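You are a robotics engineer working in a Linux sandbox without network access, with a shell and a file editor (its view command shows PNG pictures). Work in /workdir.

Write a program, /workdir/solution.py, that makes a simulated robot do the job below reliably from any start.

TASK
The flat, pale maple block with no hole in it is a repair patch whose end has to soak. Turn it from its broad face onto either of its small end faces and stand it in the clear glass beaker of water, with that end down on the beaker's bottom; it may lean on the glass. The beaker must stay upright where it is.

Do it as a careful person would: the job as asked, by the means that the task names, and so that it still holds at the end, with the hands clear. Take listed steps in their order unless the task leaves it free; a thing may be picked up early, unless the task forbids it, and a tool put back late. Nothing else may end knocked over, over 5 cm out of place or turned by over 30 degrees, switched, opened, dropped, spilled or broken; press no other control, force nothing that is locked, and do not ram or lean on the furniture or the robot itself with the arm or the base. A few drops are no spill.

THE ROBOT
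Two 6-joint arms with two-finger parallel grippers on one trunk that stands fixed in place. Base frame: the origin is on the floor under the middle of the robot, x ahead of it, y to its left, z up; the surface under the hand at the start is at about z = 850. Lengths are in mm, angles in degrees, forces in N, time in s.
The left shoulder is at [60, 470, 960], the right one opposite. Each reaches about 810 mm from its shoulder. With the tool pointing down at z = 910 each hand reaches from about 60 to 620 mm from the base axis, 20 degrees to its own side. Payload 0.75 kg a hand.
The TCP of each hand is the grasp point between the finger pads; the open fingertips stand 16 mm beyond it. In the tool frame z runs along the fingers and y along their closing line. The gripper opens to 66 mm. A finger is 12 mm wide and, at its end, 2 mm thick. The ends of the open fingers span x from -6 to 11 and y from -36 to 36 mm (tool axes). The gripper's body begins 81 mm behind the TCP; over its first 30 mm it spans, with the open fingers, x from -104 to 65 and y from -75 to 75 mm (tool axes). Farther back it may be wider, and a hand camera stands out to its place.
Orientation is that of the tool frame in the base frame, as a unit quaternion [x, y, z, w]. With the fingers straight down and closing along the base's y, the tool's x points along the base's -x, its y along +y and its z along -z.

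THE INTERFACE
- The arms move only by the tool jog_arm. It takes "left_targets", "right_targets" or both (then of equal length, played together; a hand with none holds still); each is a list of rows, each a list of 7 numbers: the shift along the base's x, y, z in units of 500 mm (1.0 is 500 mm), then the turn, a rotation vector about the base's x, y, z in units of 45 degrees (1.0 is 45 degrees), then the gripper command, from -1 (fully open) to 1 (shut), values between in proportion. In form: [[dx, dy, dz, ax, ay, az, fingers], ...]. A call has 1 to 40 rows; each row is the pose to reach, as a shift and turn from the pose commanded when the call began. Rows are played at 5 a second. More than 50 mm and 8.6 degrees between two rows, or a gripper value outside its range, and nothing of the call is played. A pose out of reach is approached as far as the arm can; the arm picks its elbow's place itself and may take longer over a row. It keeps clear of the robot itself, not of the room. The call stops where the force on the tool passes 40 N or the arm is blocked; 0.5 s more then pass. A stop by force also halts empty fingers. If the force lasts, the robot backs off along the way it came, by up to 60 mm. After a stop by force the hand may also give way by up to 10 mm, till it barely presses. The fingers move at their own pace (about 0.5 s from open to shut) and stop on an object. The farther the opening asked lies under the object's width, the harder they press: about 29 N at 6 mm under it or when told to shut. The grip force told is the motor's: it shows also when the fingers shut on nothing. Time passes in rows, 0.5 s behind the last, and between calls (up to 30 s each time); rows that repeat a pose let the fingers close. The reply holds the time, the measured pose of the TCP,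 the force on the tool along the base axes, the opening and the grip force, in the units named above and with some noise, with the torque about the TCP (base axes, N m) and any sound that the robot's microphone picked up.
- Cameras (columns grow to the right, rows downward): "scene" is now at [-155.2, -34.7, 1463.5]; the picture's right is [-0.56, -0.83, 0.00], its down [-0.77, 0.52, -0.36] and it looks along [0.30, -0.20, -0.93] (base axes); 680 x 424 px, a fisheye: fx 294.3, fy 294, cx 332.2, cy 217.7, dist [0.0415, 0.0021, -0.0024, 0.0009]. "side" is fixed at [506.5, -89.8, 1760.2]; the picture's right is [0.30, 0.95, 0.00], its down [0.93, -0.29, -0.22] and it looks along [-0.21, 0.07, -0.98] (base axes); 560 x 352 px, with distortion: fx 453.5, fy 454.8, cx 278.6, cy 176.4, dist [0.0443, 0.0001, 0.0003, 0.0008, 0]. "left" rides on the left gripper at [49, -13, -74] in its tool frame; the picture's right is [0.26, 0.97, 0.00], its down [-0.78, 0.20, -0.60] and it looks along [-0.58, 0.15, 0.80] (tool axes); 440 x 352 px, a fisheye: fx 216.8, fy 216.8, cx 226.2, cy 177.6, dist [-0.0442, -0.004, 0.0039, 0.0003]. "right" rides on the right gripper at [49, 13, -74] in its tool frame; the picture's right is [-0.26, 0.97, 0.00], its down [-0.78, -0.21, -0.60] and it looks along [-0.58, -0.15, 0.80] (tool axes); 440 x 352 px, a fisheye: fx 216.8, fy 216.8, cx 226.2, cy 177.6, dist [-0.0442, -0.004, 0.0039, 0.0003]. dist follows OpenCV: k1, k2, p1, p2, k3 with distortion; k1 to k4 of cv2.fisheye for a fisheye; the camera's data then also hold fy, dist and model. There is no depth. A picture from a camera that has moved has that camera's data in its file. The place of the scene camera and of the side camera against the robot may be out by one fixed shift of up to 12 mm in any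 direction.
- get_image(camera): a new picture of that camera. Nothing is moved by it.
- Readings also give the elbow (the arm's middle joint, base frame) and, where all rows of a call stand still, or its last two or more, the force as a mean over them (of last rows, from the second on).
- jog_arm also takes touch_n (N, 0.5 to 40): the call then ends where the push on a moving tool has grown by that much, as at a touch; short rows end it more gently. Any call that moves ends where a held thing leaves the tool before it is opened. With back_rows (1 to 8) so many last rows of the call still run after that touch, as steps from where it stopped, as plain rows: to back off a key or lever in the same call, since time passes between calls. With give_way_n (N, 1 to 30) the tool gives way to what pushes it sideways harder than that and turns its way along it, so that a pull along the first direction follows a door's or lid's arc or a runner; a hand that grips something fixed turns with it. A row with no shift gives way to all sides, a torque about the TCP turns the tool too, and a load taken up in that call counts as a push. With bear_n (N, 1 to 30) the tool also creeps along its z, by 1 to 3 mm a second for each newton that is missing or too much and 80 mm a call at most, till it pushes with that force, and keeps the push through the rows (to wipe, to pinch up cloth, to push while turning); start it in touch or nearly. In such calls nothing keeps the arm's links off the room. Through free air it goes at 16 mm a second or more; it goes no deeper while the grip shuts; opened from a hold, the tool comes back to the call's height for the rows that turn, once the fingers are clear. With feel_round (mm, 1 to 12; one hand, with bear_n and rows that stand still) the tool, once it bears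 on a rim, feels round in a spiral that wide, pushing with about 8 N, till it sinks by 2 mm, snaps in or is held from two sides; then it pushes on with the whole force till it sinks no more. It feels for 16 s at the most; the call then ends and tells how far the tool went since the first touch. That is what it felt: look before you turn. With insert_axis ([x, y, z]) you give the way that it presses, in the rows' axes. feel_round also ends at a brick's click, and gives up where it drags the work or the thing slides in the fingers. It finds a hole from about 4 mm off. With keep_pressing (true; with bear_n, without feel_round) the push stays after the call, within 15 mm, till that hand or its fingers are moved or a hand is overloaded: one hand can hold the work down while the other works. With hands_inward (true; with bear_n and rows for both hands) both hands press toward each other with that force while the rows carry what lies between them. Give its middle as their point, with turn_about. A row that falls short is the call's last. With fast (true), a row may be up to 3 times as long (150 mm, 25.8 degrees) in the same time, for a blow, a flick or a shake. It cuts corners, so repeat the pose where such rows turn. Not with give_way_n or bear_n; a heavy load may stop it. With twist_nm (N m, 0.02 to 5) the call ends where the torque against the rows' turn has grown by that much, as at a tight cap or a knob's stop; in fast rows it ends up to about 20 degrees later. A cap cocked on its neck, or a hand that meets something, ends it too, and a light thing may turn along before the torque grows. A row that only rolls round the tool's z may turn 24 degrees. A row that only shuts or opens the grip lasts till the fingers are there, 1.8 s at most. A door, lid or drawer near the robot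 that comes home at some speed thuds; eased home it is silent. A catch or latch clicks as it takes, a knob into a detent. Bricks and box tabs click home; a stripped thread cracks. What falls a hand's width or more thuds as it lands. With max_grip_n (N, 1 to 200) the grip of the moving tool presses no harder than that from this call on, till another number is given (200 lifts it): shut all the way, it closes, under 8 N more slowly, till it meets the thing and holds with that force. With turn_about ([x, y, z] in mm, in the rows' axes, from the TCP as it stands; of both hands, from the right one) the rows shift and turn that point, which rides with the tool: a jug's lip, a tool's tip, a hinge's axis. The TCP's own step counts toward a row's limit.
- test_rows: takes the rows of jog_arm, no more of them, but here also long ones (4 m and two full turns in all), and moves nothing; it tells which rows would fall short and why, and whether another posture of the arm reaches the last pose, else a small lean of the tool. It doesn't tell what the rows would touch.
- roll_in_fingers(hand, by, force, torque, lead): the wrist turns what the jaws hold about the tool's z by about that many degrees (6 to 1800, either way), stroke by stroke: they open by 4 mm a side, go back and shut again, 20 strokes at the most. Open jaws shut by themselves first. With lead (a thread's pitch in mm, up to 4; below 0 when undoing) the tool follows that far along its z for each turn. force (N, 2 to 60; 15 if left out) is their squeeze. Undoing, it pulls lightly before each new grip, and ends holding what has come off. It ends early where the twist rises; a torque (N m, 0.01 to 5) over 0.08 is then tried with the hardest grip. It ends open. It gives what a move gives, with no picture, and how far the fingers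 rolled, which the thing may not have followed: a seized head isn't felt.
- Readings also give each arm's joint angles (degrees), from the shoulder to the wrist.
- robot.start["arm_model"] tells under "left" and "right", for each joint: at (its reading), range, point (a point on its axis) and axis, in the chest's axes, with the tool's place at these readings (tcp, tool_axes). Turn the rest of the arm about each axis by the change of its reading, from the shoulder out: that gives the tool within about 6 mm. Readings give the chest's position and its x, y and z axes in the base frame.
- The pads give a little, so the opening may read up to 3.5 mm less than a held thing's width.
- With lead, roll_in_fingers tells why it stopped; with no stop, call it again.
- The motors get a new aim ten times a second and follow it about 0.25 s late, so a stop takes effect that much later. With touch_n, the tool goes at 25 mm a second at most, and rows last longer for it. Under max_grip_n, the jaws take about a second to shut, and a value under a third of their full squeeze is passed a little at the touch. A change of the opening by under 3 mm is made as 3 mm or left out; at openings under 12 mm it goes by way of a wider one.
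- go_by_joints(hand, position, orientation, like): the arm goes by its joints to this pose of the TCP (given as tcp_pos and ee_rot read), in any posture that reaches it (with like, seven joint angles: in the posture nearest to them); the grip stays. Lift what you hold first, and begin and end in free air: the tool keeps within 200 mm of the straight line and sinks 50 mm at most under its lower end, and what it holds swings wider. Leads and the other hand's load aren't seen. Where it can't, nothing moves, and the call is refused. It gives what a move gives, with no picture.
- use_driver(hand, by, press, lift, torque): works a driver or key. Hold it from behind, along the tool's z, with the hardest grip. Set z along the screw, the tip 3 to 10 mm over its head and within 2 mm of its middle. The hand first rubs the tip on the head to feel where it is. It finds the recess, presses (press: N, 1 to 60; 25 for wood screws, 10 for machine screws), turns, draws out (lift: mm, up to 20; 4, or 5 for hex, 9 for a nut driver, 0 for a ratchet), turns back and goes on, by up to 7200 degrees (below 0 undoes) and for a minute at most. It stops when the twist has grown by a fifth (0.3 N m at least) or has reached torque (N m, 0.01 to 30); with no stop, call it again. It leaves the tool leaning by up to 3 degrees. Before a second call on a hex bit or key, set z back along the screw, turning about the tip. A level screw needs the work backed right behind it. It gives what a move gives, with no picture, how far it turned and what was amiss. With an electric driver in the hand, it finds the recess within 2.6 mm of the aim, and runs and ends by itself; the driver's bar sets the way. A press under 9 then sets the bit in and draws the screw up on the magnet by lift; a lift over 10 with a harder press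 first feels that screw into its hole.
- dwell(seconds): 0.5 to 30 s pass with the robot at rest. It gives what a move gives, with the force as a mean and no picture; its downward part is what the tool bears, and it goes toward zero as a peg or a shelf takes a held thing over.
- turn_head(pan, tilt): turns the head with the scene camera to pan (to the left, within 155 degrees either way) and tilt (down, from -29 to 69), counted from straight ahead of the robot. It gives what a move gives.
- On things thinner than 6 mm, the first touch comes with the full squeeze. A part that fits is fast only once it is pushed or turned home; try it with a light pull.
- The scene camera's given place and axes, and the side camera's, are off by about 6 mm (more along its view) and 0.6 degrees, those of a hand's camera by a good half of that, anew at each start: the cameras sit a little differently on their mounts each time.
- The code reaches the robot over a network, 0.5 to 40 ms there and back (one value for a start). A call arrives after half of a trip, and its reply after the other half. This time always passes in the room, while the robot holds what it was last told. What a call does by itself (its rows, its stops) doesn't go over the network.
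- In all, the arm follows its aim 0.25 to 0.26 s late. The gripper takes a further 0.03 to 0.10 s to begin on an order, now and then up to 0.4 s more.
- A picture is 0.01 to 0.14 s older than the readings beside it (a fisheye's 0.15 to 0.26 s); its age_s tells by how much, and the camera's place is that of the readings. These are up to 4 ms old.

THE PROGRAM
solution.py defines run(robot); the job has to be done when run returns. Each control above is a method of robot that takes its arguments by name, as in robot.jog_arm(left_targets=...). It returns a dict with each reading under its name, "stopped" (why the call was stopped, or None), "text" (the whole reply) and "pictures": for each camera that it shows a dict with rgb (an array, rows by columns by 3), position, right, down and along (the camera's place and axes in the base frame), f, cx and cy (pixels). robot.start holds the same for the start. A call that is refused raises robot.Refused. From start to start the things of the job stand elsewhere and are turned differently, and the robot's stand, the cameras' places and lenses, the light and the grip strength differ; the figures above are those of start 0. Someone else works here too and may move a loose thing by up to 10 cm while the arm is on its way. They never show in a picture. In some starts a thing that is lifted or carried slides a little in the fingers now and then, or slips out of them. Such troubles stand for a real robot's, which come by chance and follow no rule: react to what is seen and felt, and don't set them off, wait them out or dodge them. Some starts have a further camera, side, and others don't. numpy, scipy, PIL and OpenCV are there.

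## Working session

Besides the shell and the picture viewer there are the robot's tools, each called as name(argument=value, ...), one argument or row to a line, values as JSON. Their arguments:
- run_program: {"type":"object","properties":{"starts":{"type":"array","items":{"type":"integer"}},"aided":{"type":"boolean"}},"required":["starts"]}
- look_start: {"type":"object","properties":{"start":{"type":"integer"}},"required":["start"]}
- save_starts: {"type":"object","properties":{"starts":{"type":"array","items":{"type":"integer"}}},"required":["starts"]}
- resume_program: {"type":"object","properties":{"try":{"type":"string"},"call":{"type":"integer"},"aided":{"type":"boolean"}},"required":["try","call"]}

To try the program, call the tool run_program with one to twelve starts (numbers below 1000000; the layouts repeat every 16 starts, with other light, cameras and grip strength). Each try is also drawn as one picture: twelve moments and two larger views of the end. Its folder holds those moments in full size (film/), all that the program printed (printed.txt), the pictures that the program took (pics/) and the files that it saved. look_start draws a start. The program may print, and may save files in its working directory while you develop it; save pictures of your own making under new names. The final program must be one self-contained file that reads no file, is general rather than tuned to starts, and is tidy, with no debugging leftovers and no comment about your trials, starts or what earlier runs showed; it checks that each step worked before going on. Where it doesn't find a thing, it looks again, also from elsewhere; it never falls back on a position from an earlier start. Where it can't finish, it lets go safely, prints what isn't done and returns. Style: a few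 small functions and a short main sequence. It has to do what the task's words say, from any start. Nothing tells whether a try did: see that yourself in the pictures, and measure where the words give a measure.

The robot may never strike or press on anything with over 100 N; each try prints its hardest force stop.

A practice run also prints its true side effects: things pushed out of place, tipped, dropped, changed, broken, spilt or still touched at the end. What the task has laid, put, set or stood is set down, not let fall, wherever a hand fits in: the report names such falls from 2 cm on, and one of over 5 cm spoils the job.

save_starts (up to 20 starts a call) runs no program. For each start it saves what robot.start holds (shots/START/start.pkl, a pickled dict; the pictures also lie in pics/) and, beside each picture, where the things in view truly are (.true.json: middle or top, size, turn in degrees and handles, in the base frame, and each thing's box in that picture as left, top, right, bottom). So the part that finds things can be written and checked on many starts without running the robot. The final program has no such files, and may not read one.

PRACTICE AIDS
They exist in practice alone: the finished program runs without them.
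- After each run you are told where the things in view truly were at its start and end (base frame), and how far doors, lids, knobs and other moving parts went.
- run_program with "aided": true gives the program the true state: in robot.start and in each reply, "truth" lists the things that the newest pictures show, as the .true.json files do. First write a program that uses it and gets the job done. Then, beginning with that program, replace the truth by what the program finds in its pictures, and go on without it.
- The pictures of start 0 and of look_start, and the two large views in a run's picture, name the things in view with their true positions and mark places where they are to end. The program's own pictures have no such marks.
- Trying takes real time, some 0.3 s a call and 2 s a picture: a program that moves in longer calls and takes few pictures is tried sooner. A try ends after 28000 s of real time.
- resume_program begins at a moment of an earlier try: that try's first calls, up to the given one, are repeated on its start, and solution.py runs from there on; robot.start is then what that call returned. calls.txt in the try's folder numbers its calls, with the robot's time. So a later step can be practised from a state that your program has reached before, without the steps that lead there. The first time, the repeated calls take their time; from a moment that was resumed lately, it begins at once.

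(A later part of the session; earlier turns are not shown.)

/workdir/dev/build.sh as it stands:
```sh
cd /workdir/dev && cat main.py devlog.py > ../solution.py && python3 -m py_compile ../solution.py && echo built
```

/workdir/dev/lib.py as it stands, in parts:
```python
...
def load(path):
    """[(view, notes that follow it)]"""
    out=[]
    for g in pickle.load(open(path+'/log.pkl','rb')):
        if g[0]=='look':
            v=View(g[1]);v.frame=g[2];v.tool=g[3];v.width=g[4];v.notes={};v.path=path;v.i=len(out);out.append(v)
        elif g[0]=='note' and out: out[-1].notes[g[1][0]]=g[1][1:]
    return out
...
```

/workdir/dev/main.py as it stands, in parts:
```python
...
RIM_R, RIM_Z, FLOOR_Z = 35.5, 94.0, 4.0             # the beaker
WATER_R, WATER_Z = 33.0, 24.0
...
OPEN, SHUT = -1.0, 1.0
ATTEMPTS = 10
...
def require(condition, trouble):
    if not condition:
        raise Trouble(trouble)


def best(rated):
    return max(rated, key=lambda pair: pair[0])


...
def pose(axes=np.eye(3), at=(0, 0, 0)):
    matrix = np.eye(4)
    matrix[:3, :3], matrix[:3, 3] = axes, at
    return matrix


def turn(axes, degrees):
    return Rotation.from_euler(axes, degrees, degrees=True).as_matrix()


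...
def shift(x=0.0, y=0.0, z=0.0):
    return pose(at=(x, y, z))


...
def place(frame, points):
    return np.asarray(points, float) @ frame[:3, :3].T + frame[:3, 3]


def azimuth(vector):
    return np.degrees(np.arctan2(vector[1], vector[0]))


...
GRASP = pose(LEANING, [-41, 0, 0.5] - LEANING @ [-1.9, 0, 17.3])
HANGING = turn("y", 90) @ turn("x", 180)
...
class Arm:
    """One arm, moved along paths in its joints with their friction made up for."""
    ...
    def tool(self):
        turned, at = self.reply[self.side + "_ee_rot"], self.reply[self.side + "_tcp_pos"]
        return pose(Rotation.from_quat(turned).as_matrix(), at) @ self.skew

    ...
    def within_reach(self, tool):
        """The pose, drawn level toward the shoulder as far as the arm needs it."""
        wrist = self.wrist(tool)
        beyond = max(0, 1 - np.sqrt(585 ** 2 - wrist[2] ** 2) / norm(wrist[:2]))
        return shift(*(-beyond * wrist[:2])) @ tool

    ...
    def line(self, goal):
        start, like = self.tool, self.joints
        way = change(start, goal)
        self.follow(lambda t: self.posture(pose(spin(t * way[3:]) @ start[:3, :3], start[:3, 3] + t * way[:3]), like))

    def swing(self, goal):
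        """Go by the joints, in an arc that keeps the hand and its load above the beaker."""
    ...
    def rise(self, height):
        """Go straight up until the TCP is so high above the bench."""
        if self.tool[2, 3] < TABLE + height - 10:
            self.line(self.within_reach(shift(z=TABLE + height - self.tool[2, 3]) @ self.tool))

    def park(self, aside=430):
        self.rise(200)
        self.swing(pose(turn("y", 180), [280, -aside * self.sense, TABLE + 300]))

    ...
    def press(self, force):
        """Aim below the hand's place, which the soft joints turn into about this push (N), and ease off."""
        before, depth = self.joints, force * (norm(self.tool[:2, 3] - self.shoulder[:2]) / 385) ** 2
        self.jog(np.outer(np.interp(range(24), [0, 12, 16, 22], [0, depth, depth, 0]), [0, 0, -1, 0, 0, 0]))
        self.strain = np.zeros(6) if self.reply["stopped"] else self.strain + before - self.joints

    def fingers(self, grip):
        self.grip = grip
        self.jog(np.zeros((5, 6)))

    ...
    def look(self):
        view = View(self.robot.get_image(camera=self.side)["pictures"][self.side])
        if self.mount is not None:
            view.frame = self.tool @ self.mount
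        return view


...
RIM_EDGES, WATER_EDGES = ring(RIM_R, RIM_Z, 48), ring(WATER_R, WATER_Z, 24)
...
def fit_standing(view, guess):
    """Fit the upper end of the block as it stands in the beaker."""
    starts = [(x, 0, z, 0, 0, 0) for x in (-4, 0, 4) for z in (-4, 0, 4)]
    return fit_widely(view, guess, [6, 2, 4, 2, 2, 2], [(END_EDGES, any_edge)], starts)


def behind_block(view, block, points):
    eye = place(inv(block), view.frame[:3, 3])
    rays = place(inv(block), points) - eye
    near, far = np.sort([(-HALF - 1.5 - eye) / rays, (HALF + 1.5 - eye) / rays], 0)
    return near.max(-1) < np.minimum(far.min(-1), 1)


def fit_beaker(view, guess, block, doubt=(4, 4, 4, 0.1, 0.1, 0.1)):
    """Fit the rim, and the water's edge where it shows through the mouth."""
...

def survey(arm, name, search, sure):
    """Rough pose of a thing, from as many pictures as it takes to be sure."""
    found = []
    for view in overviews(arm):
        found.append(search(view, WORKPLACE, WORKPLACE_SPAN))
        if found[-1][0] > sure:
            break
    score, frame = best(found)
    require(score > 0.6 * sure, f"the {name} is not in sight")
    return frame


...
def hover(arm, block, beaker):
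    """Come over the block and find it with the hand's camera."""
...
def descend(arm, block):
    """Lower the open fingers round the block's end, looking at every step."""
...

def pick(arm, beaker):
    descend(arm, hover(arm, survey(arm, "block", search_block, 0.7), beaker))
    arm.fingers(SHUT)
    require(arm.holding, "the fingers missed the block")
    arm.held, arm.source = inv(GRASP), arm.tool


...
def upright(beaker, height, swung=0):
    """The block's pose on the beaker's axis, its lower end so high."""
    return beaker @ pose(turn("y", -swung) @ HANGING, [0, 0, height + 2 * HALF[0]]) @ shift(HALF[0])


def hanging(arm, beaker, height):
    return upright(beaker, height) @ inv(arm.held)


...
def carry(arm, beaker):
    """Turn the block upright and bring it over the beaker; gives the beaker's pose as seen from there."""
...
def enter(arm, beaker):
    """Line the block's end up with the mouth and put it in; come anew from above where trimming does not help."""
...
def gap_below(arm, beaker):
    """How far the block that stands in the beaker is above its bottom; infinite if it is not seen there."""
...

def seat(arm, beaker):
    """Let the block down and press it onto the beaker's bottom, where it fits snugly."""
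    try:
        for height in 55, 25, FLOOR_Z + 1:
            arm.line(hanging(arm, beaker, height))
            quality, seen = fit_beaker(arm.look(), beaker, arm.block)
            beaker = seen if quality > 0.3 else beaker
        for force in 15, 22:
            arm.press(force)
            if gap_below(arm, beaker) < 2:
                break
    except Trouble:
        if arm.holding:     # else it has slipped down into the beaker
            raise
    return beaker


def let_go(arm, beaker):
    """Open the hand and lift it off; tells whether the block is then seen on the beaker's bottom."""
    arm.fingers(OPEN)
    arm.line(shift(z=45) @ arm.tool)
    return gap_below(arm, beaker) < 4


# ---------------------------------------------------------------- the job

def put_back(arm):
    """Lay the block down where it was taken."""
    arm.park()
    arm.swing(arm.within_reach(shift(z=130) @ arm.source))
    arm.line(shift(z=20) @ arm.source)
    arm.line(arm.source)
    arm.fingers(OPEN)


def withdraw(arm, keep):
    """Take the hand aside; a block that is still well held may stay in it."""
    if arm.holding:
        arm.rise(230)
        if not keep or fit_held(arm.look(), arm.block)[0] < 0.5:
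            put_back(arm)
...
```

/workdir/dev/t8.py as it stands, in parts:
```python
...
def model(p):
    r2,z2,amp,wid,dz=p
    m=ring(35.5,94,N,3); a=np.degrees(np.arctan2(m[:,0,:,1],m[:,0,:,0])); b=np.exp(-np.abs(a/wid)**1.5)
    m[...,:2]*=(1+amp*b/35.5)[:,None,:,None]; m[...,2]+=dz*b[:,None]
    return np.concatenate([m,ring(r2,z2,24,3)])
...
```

```bash
cd /workdir/dev; cp main.py main_v5.py; python3 - <<'E'
s=open('main.py').read()
a=s.index("def seat(")
s=s[:a]+'''def seat(arm, beaker):
    """Let the block down and press it onto the beaker's bottom, where it fits snugly."""
    for height in 55, 25, FLOOR_Z + 1:
        arm.line(hanging(arm, beaker, height))
        quality, seen = fit_beaker(arm.look(), beaker, arm.block)
        beaker = seen if quality > 0.3 else beaker
    for force in 15, 22:
        arm.press(force)
        if gap_below(arm, beaker) < 2:
            break
    return beaker


def let_go(arm, beaker):
    arm.fingers(OPEN)
    arm.line(arm.within_reach(shift(z=45) @ arm.tool))
    require(gap_below(arm, beaker) < 4, "the block is not seen on the beaker's bottom")


# ---------------------------------------------------------------- the job

def put_in(arm):
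    """One attempt at the whole job, from wherever the things now are."""
    beaker = survey(arm, "beaker", search_beaker, sure=0.5, enough=0.3)
    block = survey(arm, "block", search_block, sure=0.7, enough=0.55)
    descend(arm, hover(arm, block, beaker))
    grip(arm)
    beaker = carry(arm, beaker)
    try:
        beaker = seat(arm, enter(arm, beaker))
    except Trouble:
        if arm.holding:     # if not, the block may have slipped down into the beaker
            raise
    let_go(arm, beaker)


def withdraw(arm):
    """Take the hand aside, after laying a block that is still in it back where it was taken."""
    if arm.holding:
        arm.rise(230)
        arm.swing(arm.within_reach(shift(z=150) @ arm.source))
        arm.line(shift(z=20) @ arm.source)
        arm.line(arm.source)
    arm.fingers(OPEN)
    arm.park()


def works(step, *arguments):
    try:
        step(*arguments)
        return True
    except Trouble as trouble:
        print(f"Trouble: {trouble}.")
        return False


def run(robot):
    arm = Arm(robot, "right")
    works(Arm(robot, "left").park)
    for _ in range(ATTEMPTS):
        done = works(put_in, arm)
        clear = works(withdraw, arm) or works(withdraw, arm)
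        if done or not clear:
            break
    print("The block stands in the beaker." if done else "Not done: the block is not seen standing in the beaker.")
'''
s=s.replace('''def pick(arm, beaker):
    descend(arm, hover(arm, survey(arm, "block", search_block, 0.7), beaker))
    arm.fingers(SHUT)''','''def grip(arm):
    arm.fingers(SHUT)''')
s=s.replace("def survey(arm, name, search, sure):","def survey(arm, name, search, sure, enough):").replace("score > 0.6 * sure","score > enough")
open('main.py','w').write(s)
E
sh build.sh; cat > t59.py <<'E'
exec(open('lib.py').read())
from multiprocessing import Pool
np.set_printoptions(precision=2)
def parts_of(view,guess,block):
    eye, shore = place(inv(guess), view.frame[:3, 3]), WATER_EDGES[:, 0, 1]
    at_rim = shore + (eye - shore) * (RIM_Z - WATER_Z) / (eye[2] - WATER_Z)
    parts = (RIM_EDGES, darker_inside), (WATER_EDGES[norm(at_rim[:, :2], axis=1) < RIM_R - 4.5], greyer_inside)
    parts = [(model[~behind_block(view, block, place(guess, model[:, 0, 1]))], cue) for model, cue in parts]
    return [(model, cue) for model, cue in parts if len(model)]
def gap(v,K,mode):
    if mode==0: q,K=fit_beaker(v,K,upright(K,FLOOR_Z))
    else: q,K=best(fit_beaker(v,K@shift(x,y),upright(K@shift(x,y),FLOOR_Z)) for x in(-6,0,6) for y in (-6,0,6))
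    s,B=fit_standing(v,upright(K,FLOOR_Z+2));return q,s,place(inv(K)@B,[-55,0,0])[2]-114
def one(p):
    V=load(p);G=[v for v in V if 'gap' in v.notes and v.width>64];L=[v for v in V if 'lower' in v.notes]
    if not G: return None
    n=L[-1].notes['lower'];v=G[-1];rim,tilt=(n[4],n[3]) if p[8:11]>='026' else (n[2],n[3])
    z=np.r_[tilt/57.3,1];blk=L[-1].tool@inv(GRASP);K=pose(Rotation.from_rotvec(np.cross([0,0,1],z)).as_matrix()@turn('z',azimuth(blk[:3,1])-azimuth(HANGING[:,1])),rim-94*z/norm(z))
    rng=np.random.default_rng(0)
    return p[8:],[[gap(v,shift(*(d*np.array([np.cos(a),np.sin(a),.3*np.sin(3*a)])))@K,m) for m in(0,1)] for d,a in((0,0),(5,rng.uniform(0,7)),(10,rng.uniform(0,7)),(10,rng.uniform(0,7)))]
if __name__=='__main__':
    with Pool(2) as pool: R=[r for r in pool.map(one,sorted(sum((glob.glob(f'../runs/{a}_*') for a in sys.argv[1:]),[]))) if r]
    A=np.array([r[1] for r in R])
    for d in range(4):
        for m in range(2):
            a=A[:,d,m];ok=(a[:,0]>.25)&(a[:,1]>.55)&(a[:,2]<4);print(d,m,ok.sum(),len(a),np.sort(a[:,0])[:3],np.sort(a[:,1])[:3],np.sort(a[:,2])[[0,1,-3,-2,-1]],[R[i][0] for i in np.where(~ok)[0]][:3])
E
export OMP_NUM_THREADS=1; time python3 t59.py 016 020 025
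```

```text
built
0 0 34 35 [0.15 0.36 0.41] [0.66 0.67 0.68] [-1.86 -1.66  0.91  2.98  3.5 ] ['016_start17']
0 1 35 35 [0.36 0.39 0.42] [0.67 0.67 0.71] [-1.87 -1.86  0.9   3.01  3.57] []
1 0 34 35 [0.16 0.38 0.4 ] [0.66 0.66 0.68] [-4.41 -2.63  0.9   2.95  3.45] ['016_start17']
1 1 35 35 [0.38 0.39 0.41] [0.66 0.68 0.71] [-2.63 -1.89  0.86  2.99  3.47] []
2 0 30 35 [0.24 0.24 0.29] [0.68 0.68 0.68] [-1.83 -1.6   5.13  6.83  8.02] ['020_start17', '020_start33', '020_start35']
2 1 35 35 [0.36 0.4  0.42] [0.66 0.66 0.71] [-4.45 -1.84  0.93  3.01  3.59] []
3 0 23 35 [0.11 0.13 0.18] [0.65 0.66 0.67] [-4.57 -3.32 10.55 10.63 11.22] ['016_start17', '016_start19', '016_start24']
3 1 35 35 [0.36 0.39 0.42] [0.66 0.68 0.71] [-1.9  -1.84  1.13  2.99  3.52] []
real	1m26.735s
user	2m32.382s
sys	0m2.956s
```

```bash
cd /workdir/dev; ls; cat -n main.py | sed -n 1,400p
```

```text
base.py
build.sh
chroma.py
dbg.py
devlog.py
devlog_v1.py
e1.py
e2.py
e3.py
e4.py
e5.py
e6.py
feas.py
fing.pkl
fol.pkl
gb.pkl
hook1.py
hov.pkl
lay.pkl
lib.py
main.py
main_v1.py
main_v2.py
main_v3.py
main_v4.py
main_v5.py
motion.py
res45.pkl
t1.py
t10.py
t11.py
t12.py
t13.py
t14.py
t15.py
t16.py
t17.py
t18.py
t19.py
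t2.py
t20.py
t21.py
t22.py
t23.py
t24.py
t25.py
t26.py
t27.py
t28.py
t29.py
t3.py
t30.py
t31.py
t32.py
t33.py
t34.py
t35.py
t36.py
t37.py
t38.py
t39.py
t3b.py
t4.py
t40.py
t41.py
t42.py
t43.py
t44.py
t45.py
t46.py
t47.py
t48.py
t49.py
t5.py
t50.py
t51.py
t52.py
t53.py
t54.py
t55.py
t56.py
t57.py
t58.py
t59.py
t6.py
t7.py
t8.py
t9.py
vis.py
vis2.py
     1	"""Stand the maple patch on its end in the beaker of water.
     2	
     3	The head's camera finds both things roughly; the right hand's camera guides the grasp and the way into the beaker.
     4	Poses are 4 x 4 matrices in the base frame (mm). The block's frame has x along its length, away from the gripped
     5	end, and z out of the face that the hand's camera sees. The beaker's frame stands in the middle of its foot.
     6	"""
     7	import cv2
     8	import numpy as np
     9	from numpy.linalg import inv, norm
    10	from scipy.optimize import least_squares
    11	from scipy.spatial.transform import Rotation
    12	
    13	TABLE = 850.0
    14	HALF = np.array([55.0, 30.0, 6.0])                  # half the block's size
    15	RIM_R, RIM_Z, FLOOR_Z = 35.5, 94.0, 4.0             # the beaker
    16	WATER_R, WATER_Z = 33.0, 24.0
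    17	WORKPLACE, WORKPLACE_SPAN = (430.0, -20.0), 300.0   # the part of the bench that is searched
    18	
    19	UPPER_ARM, FOREARM, HAND, ELBOW_BEND = 305.9, 300.0, 200.0, 11.31
    20	JOINT_RANGE = np.array([[-175, -104, 2, -175, -105, -175], [175, 70, 178, 175, 126, 175]])
    21	OPEN, SHUT = -1.0, 1.0
    22	ATTEMPTS = 10
    23	
    24	
    25	class Trouble(Exception):
    26	    """A step did not work."""
    27	
    28	
    29	def require(condition, trouble):
    30	    if not condition:
    31	        raise Trouble(trouble)
    32	
    33	
    34	def best(rated):
    35	    return max(rated, key=lambda pair: pair[0])
    36	
    37	
    38	# ---------------------------------------------------------------- geometry
    39	
    40	def pose(axes=np.eye(3), at=(0, 0, 0)):
    41	    matrix = np.eye(4)
    42	    matrix[:3, :3], matrix[:3, 3] = axes, at
    43	    return matrix
    44	
    45	
    46	def turn(axes, degrees):
    47	    return Rotation.from_euler(axes, degrees, degrees=True).as_matrix()
    48	
    49	
    50	def spin(vector):
    51	    return Rotation.from_rotvec(vector, degrees=True).as_matrix()
    52	
    53	
    54	def shift(x=0.0, y=0.0, z=0.0):
    55	    return pose(at=(x, y, z))
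    56	
    57	
    58	def nudge(step):
    59	    return pose(spin(step[3:]), step[:3])
    60	
    61	
    62	def change(a, b):
    63	    """Shift and rotation vector that lead from pose a to pose b."""
    64	    return np.r_[b[:3, 3] - a[:3, 3], Rotation.from_matrix(b[:3, :3] @ a[:3, :3].T).as_rotvec(degrees=True)]
    65	
    66	
    67	def place(frame, points):
    68	    return np.asarray(points, float) @ frame[:3, :3].T + frame[:3, 3]
    69	
    70	
    71	def azimuth(vector):
    72	    return np.degrees(np.arctan2(vector[1], vector[0]))
    73	
    74	
    75	# The tool in the block's frame. It leans, so that the gripper's body clears the bench when the block hangs.
    76	LEANING = turn("y", 180 - 22)
    77	GRASP = pose(LEANING, [-41, 0, 0.5] - LEANING @ [-1.9, 0, 17.3])
    78	HANGING = turn("y", 90) @ turn("x", 180)
    79	CORNERS = HALF * [[x, y, z] for x in (-1, 1) for y in (-1, 1) for z in (-1, 1)]
    80	GRIPPER = np.array([[x, y, z]
    81	                    for z, back, front, wide in ((17, -2, 11, 36), (-15, -12, 18, 48), (-48, -24, 25, 62),
    82	                                                 (-81, -104, 65, 75), (-130, -104, 65, 75))
    83	                    for x in np.linspace(back, front, 7) for y in np.linspace(-wide, wide, 7)])
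    84	
    85	
    86	# ---------------------------------------------------------------- the arm
    87	
    88	def directions(start, path):
    89	    """For each point of a path and each joint: the way that the joint last moved, or else will first move."""
    90	    ways, anchor = np.zeros((len(path), 6)), start
    91	    for i, q in enumerate(path):
    92	        moving = np.abs(q - anchor) > 0.06
    93	        ways[i], anchor = np.where(moving, np.sign(q - anchor), ways[i - 1]), np.where(moving, q, anchor)
    94	    for i in reversed(range(len(path) - 1)):
    95	        ways[i] = np.where(ways[i] == 0, ways[i + 1], ways[i])
    96	    return ways
    97	
    98	
    99	class Arm:
   100	    """One arm, moved along paths in its joints with their friction made up for."""
   101	
   102	    def __init__(self, robot, side):
   103	        self.robot, self.side, self.reply = robot, side, robot.start
   104	        self.sense = 1 if side == "right" else -1
   105	        self.shoulder = np.array([60.0, -470.0 * self.sense, 960.0])
   106	        self.grip = OPEN
   107	        self.strain = np.zeros(6)       # how far the command is ahead of each joint
   108	        self.skew = np.eye(4)           # how the hand is truly turned against its readings
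   109	        self.mount = None               # the hand's camera in the tool frame
   110	        self.held = None                # the block in the tool frame
   111	        self.source = None              # the tool's pose where it took the block
   112	
   113	    @property
   114	    def tool(self):
   115	        turned, at = self.reply[self.side + "_ee_rot"], self.reply[self.side + "_tcp_pos"]
   116	        return pose(Rotation.from_quat(turned).as_matrix(), at) @ self.skew
   117	
   118	    @property
   119	    def block(self):
   120	        return self.tool @ self.held
   121	
   122	    @property
   123	    def width(self):
   124	        return self.reply[self.side + "_width"]
   125	
   126	    @property
   127	    def holding(self):
   128	        return self.grip == SHUT and abs(self.width - 2 * HALF[1]) < 4.5
   129	
   130	    @property
   131	    def joints(self):
   132	        read = np.delete(self.reply[self.side + "_joint angles"], 2)
   133	        exact = self.solve(self.tool, read)
   134	        return exact if exact is not None and np.abs(exact - read).max() < 0.6 else read
   135	
   136	    def forward(self, q):
   137	        swivel = turn("z", self.sense * q[0])
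   138	        upper, fore = swivel @ turn("y", q[1] + ELBOW_BEND), swivel @ turn("y", q[1] + q[2])
   139	        hand = fore @ turn("ZYZ", q[3:] * [self.sense, 1, self.sense])
   140	        tcp = self.shoulder + UPPER_ARM * upper[:, 2] + FOREARM * fore[:, 2] + HAND * hand[:, 2]
   141	        return pose(hand, tcp) @ self.skew
   142	
   143	    def wrist(self, tool):
   144	        return place(tool @ self.skew.T, [0, 0, -HAND]) - self.shoulder
   145	
   146	    def solve(self, tool, like=None):
   147	        """Joint angles for a tool pose, or None where it is out of reach."""
   148	        wrist = self.wrist(tool)
   149	        span = norm(wrist)
   150	        if not 100 < span < UPPER_ARM + FOREARM:
   151	            return None
   152	        spread = (UPPER_ARM ** 2 - FOREARM ** 2) / span
   153	        pitch, above, below = np.degrees(np.arccos(
   154	            [wrist[2] / span, (span + spread) / (2 * UPPER_ARM), (span - spread) / (2 * FOREARM)]))
   155	        bend = turn("ZY", [azimuth(wrist), pitch + below]).T @ (tool @ self.skew.T)[:3, :3]
   156	        hand = Rotation.from_matrix(bend).as_euler("ZYZ", degrees=True) * [self.sense, 1, self.sense]
   157	        arm = [self.sense * azimuth(wrist), pitch - above - ELBOW_BEND, above + below + ELBOW_BEND]
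   158	        both = np.r_[arm, hand], np.r_[arm, (hand * [1, -1, 1] + [0, 180, 0]) % 360 - 180]
   159	        return both[0] if like is None else min(both, key=lambda q: np.abs(q - like).sum())
   160	
   161	    def posture(self, tool, like=None):
   162	        q = self.solve(tool, like)
   163	        require(q is not None, "a pose is out of reach")
   164	        return q
   165	
   166	    def ease(self, *tools):
   167	        """Degrees that these poses leave to a joint's end, a straight elbow or a straight wrist."""
   168	        postures = [self.solve(tool) for tool in tools]
   169	        if any(q is None for q in postures):
   170	            return -np.inf
   171	        return min(min(*(q - JOINT_RANGE[0]), *(JOINT_RANGE[1] - q), q[2] - 20, q[4] - 8) for q in postures)
   172	
   173	    def within_reach(self, tool):
   174	        """The pose, drawn level toward the shoulder as far as the arm needs it."""
   175	        wrist = self.wrist(tool)
   176	        beyond = max(0, 1 - np.sqrt(585 ** 2 - wrist[2] ** 2) / norm(wrist[:2]))
   177	        return shift(*(-beyond * wrist[:2])) @ tool
   178	
   179	    def dead_band(self, q):
   180	        """Degrees by which the command has to lead each joint before it moves."""
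   181	        return np.array([0.12, 0.45 + 0.0016 * norm(self.wrist(self.forward(q))[:2]), 0.45, 0.12, 0.25, 0.15])
   182	
   183	    def jog(self, changes):
   184	        rows = [[*(c[:3] / 500).tolist(), *(c[3:] / 45).tolist(), self.grip] for c in changes]
   185	        try:
   186	            self.reply = self.robot.jog_arm(**{self.side + "_targets": rows})
   187	        except self.robot.Refused as refusal:
   188	            raise Trouble(f"a move was refused ({refusal})") from refusal
   189	
   190	    def follow(self, curve):
   191	        """Go along curve(t), joint angles for t from 0 to 1, and end with the joints relaxed."""
   192	        poses = [self.forward(curve(t)) for t in np.linspace(0, 1, 21)]
   193	        steps = np.array([change(a, b) for a, b in zip(poses, poses[1:])])
   194	        count = int(20 * max(norm(steps[:, :3], axis=1).max() / 20, norm(steps[:, 3:], axis=1).max() / 3.5)) + 3
   195	        if count > 36:
   196	            self.follow(lambda t: curve(t / 2))
   197	            lag = self.joints - curve(0.5)
   198	            self.follow(lambda t: curve(0.5 + t / 2) + (1 - t) * lag)
   199	            return
   200	        start, path = self.joints, [curve(t) for t in (1 - np.cos(np.linspace(0, np.pi, count + 1)[1:])) / 2]
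   201	        band, ways = self.dead_band(start), directions(start, path)
   202	        aims = [start + 0.8 * ways[0] * band] + [q + way * self.dead_band(q) for q, way in zip(path, ways)]
   203	        commanded = self.forward(start + self.strain)
   204	        self.jog([change(commanded, self.forward(q)) for q in aims + aims[-1:] * 2 + path[-1:]])
   205	        followed = (self.joints - start) * ways[-1] > 0.1
   206	        self.strain = np.where(followed | bool(self.reply["stopped"]), 0, np.clip(path[-1] - self.joints, -band, band))
   207	        require(not self.reply["stopped"], self.reply["stopped"])
   208	
   209	    def line(self, goal):
   210	        start, like = self.tool, self.joints
   211	        way = change(start, goal)
   212	        self.follow(lambda t: self.posture(pose(spin(t * way[3:]) @ start[:3, :3], start[:3, 3] + t * way[:3]), like))
   213	
   214	    def swing(self, goal):
   215	        """Go by the joints, in an arc that keeps the hand and its load above the beaker."""
   216	        self.skew = np.eye(4)
   217	        start, end = self.joints, self.posture(goal)
   218	        load = np.r_[GRIPPER, place(self.held, CORNERS)] if self.holding else GRIPPER
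   219	
   220	        def arc(rise):
   221	            return lambda t: start + t * (end - start) - [0, rise * np.sin(np.pi * t), 0, 0, 0, 0]
   222	
   223	        def lowest(curve, samples):
   224	            return min(place(self.forward(curve(t)), load)[:, 2].min() for t in np.linspace(0, 1, samples))
   225	
   226	        floor = min(TABLE + RIM_Z + 45, lowest(arc(0), 2) - 5)
   227	        self.follow(arc(next((rise for rise in range(0, 30, 2) if lowest(arc(rise), 25) > floor), 30)))
   228	
   229	    def rise(self, height):
   230	        """Go straight up until the TCP is so high above the bench."""
   231	        if self.tool[2, 3] < TABLE + height - 10:
   232	            self.line(self.within_reach(shift(z=TABLE + height - self.tool[2, 3]) @ self.tool))
   233	
   234	    def park(self, aside=430):
   235	        self.rise(200)
   236	        self.swing(pose(turn("y", 180), [280, -aside * self.sense, TABLE + 300]))
   237	
   238	    def inch(self, miss):
   239	        """Make miss(tool) small with as few joints as will do, since each adds its own error."""
   240	        start, now = self.joints, miss(self.tool)
   241	        slopes = np.column_stack([miss(self.forward(start + step)) - now for step in np.eye(6)])
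   242	        steps = [np.linalg.pinv(slopes * used) @ -now for used in np.ndindex(2, 2, 1, 1, 1, 2) if any(used)]
   243	        step = min(steps, key=lambda s: norm(miss(self.forward(start + s))) + sum(0.5 * (abs(s) > 1e-6) + 0.1 * abs(s)))
   244	        self.follow(lambda t: start + t * step)
   245	
   246	    def press(self, force):
   247	        """Aim below the hand's place, which the soft joints turn into about this push (N), and ease off."""
   248	        before, depth = self.joints, force * (norm(self.tool[:2, 3] - self.shoulder[:2]) / 385) ** 2
   249	        self.jog(np.outer(np.interp(range(24), [0, 12, 16, 22], [0, depth, depth, 0]), [0, 0, -1, 0, 0, 0]))
   250	        self.strain = np.zeros(6) if self.reply["stopped"] else self.strain + before - self.joints
   251	
   252	    def fingers(self, grip):
   253	        self.grip = grip
   254	        self.jog(np.zeros((5, 6)))
   255	
   256	    def level(self, thing):
   257	        """A thing on the bench is level, so its seeming tilt is the hand's: correct the hand; give the thing's pose."""
   258	        tool, tilt = self.tool, np.degrees(np.cross(thing[:3, 2], [0, 0, 1]))
   259	        self.skew = self.skew @ pose(spin(tilt @ tool[:3, :3]))
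   260	        return self.tool @ inv(tool) @ thing
   261	
   262	    def look(self):
   263	        view = View(self.robot.get_image(camera=self.side)["pictures"][self.side])
   264	        if self.mount is not None:
   265	            view.frame = self.tool @ self.mount
   266	        return view
   267	
   268	
   269	# ---------------------------------------------------------------- pictures
   270	
   271	class View:
   272	    """A fisheye picture with its camera's pose and the colour channels that the searches use."""
   273	
   274	    def __init__(self, picture):
   275	        self.picture = picture
   276	        axes = np.column_stack([picture["right"], picture["down"], picture["along"]])
   277	        self.frame = pose(Rotation.from_matrix(axes).as_matrix(), picture["position"])
   278	        self.rgb = picture["rgb"].astype(np.float32)
   279	        red, self.green, blue = np.moveaxis(np.log(cv2.GaussianBlur(self.rgb, (0, 0), 0.7) + 8), -1, 0)
   280	        bench = (red - blue > 0.3) & (red > 4.35)
   281	        bench_red, bench_warm = (np.median(c[bench]) if bench.any() else 0 for c in (red, red - blue))
   282	        self.warm = np.where(red > 5.55, bench_warm, red - blue)    # low in water; glare counts as bench
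   283	        self.pale = 1.2 * self.green - red                          # higher on maple than on the bench
   284	        self.grain = blue - self.green                              # striped on maple, even in glare
   285	        self.lit = np.float32((red > bench_red - 1.1) & (self.green < red + 0.1))
   286	        self.wood = cv2.erode(np.float32((red > bench_red - 0.75) & (self.warm > 0.12)), np.ones((3, 3)))
   287	
   288	    def pixels(self, points):
   289	        lens, p = self.picture, place(inv(self.frame), points)
   290	        off_axis = norm(p[..., :2], axis=-1) + 1e-9
   291	        angle = np.arctan2(off_axis, p[..., 2])
   292	        scale = angle * np.polyval([*lens["dist"][3::-1], 1], angle ** 2) / off_axis
   293	        return p[..., :2] * scale[..., None] * [lens["f"], lens["fy"]] + [lens["cx"], lens["cy"]]
   294	
   295	
   296	def sample(channel, pixels):
   297	    flat = pixels.astype(np.float32).reshape(-1, pixels.shape[-2], 2)
   298	    return cv2.remap(channel, flat, None, cv2.INTER_LINEAR).reshape(pixels.shape[:-1] + channel.shape[2:])
   299	
   300	
   301	# ---------------------------------------------------------------- coarse searches, in maps of the bench from above
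   302	
   303	CELL = 2.0
   304	
   305	
   306	def map_points(centre, span, height):
   307	    ticks = np.arange(-span, span + 1, CELL)
   308	    x, y = np.meshgrid(centre[0] + ticks, centre[1] + ticks)
   309	    return np.stack([x, y, np.full_like(x, TABLE + height)], -1)
   310	
   311	
   312	def beside(values, offset):
   313	    """The map's values at this offset (mm) from each cell."""
   314	    return np.roll(values, -np.round(np.asarray(offset)[::-1] / CELL).astype(int), (0, 1))
   315	
   316	
   317	def best_cell(score, border):
   318	    inner = score[border:-border, border:-border]
   319	    row, column = np.add(np.unravel_index(inner.argmax(), inner.shape), border)
   320	    return float(score[row, column]), row, column
   321	
   322	
   323	def outlined(pale, wood):
   324	    """How well a rectangle of the block's size round each cell is paler than the wood beyond it."""
   325	    sides = []
   326	    for out in np.array([[1, 0], [-1, 0], [0, 1], [0, -1]]):
   327	        step = np.clip((beside(pale, -3 * out) - beside(pale, 3 * out)) / 0.06, -1, 1)
   328	        edge = 0.15 + beside(wood, -5 * out) * (0.45 + beside(wood, 3 * out) * (step - 0.6))
   329	        edge = cv2.dilate(cv2.blur(edge, (1, 25) if out[0] else (49, 1)), np.ones((1, 3) if out[0] else (3, 1)))
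   330	        sides.append(beside(edge, out * HALF[:2]))
   331	    return (2 * np.mean(sides, 0) + np.min(sides, 0)) / 3
   332	
   333	
   334	def striped(grain, wood):
   335	    """How well that rectangle is filled with lengthwise stripes."""
   336	    def ripple(values, x, y):
   337	        return np.clip(np.abs(2 * values - beside(values, [x, y]) - beside(values, [-x, -y])) / 0.04, 0, 1)
   338	
   339	    across, along = ripple(cv2.blur(grain, (15, 1)), 0, 8), ripple(cv2.blur(grain, (1, 5)), 8, 0)
   340	    return cv2.blur(wood * (across - along), (47, 23))
   341	
   342	
   343	def search_block(view, centre, span):
   344	    """Score and pose of the place that looks most like the lying block."""
   345	    points = map_points(centre, span + 60, 2 * HALF[2])
   346	    pixels, size, found = view.pixels(points), len(points), []
   347	    maps, middle = [sample(c, pixels) for c in (view.pale, view.grain, view.wood)], (size - 1) / 2
   348	    for angle in range(0, 180, 5):
   349	        warp = cv2.getRotationMatrix2D((middle, middle), angle, 1)
   350	        pale, grain, wood = (cv2.warpAffine(m, warp, (size, size)) for m in maps)
   351	        score, row, column = best_cell(0.6 * (outlined(pale, wood) + striped(grain, wood)), 30)
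   352	        frame = pose(turn("z", angle), [centre[0], centre[1], TABLE + HALF[2]])
   353	        found.append((score, frame @ shift((column - middle) * CELL, (row - middle) * CELL)))
   354	    return best(found)
   355	
   356	
   357	def search_beaker(view, centre, span):
   358	    """Score and pose of the best grey disc with a thin ring above it."""
   359	    points = map_points(centre, span + 40, 0)
   360	    low, high = view.pixels(points + [0, 0, 29.5]), view.pixels(points + [0, 0, RIM_Z])
   361	    warm, lit, green = sample(view.warm, low), sample(view.lit, low), sample(view.green, high)
   362	    water, rim, slack = [], [], np.ones((3, 3))
   363	    for angle in np.radians(np.arange(0, 360, 15)):
   364	        out = np.array([np.cos(angle), np.sin(angle)])
   365	        step = np.clip((beside(warm, 36 * out) - beside(warm, 26 * out)) / 0.15, -1, 1)
   366	        water.append(0.3 + beside(lit, 36 * out) * (step - 0.3))
   367	        inner, outer = (beside(green, r * out) - beside(green, 34.2 * out) for r in (29.2, 39.2))
   368	        line = np.maximum(np.minimum(inner, outer), 0.5 * np.minimum(-inner, -outer))
   369	        rim.append(cv2.dilate(np.clip(line / 0.1, 0, 1), slack))
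   370	    water, rim = np.clip(np.mean(water, 0), 0, 1), cv2.dilate(np.mean(rim, 0), slack)
   371	    score, row, column = best_cell(water * np.sqrt(rim) * cv2.blur(lit, (21, 21)) ** 2, 20)
   372	    return score, pose(at=points[row, column])
   373	
   374	
   375	# ---------------------------------------------------------------- fine fits of a thing's edges
   376	# A model is a set of strokes: a few points along an edge, and the same points moved outward.
   377	# A cue rates the places across each stroke for how much they look like that edge.
   378	
   379	def strokes(a, b, count, outward):
   380	    along = np.linspace(a, b, count * 8).reshape(count, 8, 3)
   381	    return np.stack([along, along + outward], 1)
   382	
   383	
   384	def ring(radius, height, count):
   385	    angle = np.linspace(-np.pi, np.pi, 3 * count, endpoint=False).reshape(count, 3, 1)
   386	    out = np.concatenate([np.cos(angle), np.sin(angle), 0 * angle], -1)
   387	    return np.stack([radius * out, (radius + 1) * out], 1) + [0, 0, height]
   388	
   389	
   390	def block_edges(ends, first, last, count):
   391	    """The edges across these ends of the block, and those along it from first to last."""
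   392	    long, wide, thick = HALF
   393	    across = [strokes([x * long, 3 - wide, z * thick], [x * long, wide - 3, z * thick], 4, [x, 0, z]) for x, z in ends]
   394	    along = [strokes([first - long, y, thick], [last - long, y, thick], count, [0, y / wide, 0]) for y in (-wide, wide)]
   395	    return np.concatenate(across + along)
   396	
   397	
   398	def finger_edges(width):
   399	    edges = []
   400	    for side in (1, -1):
```

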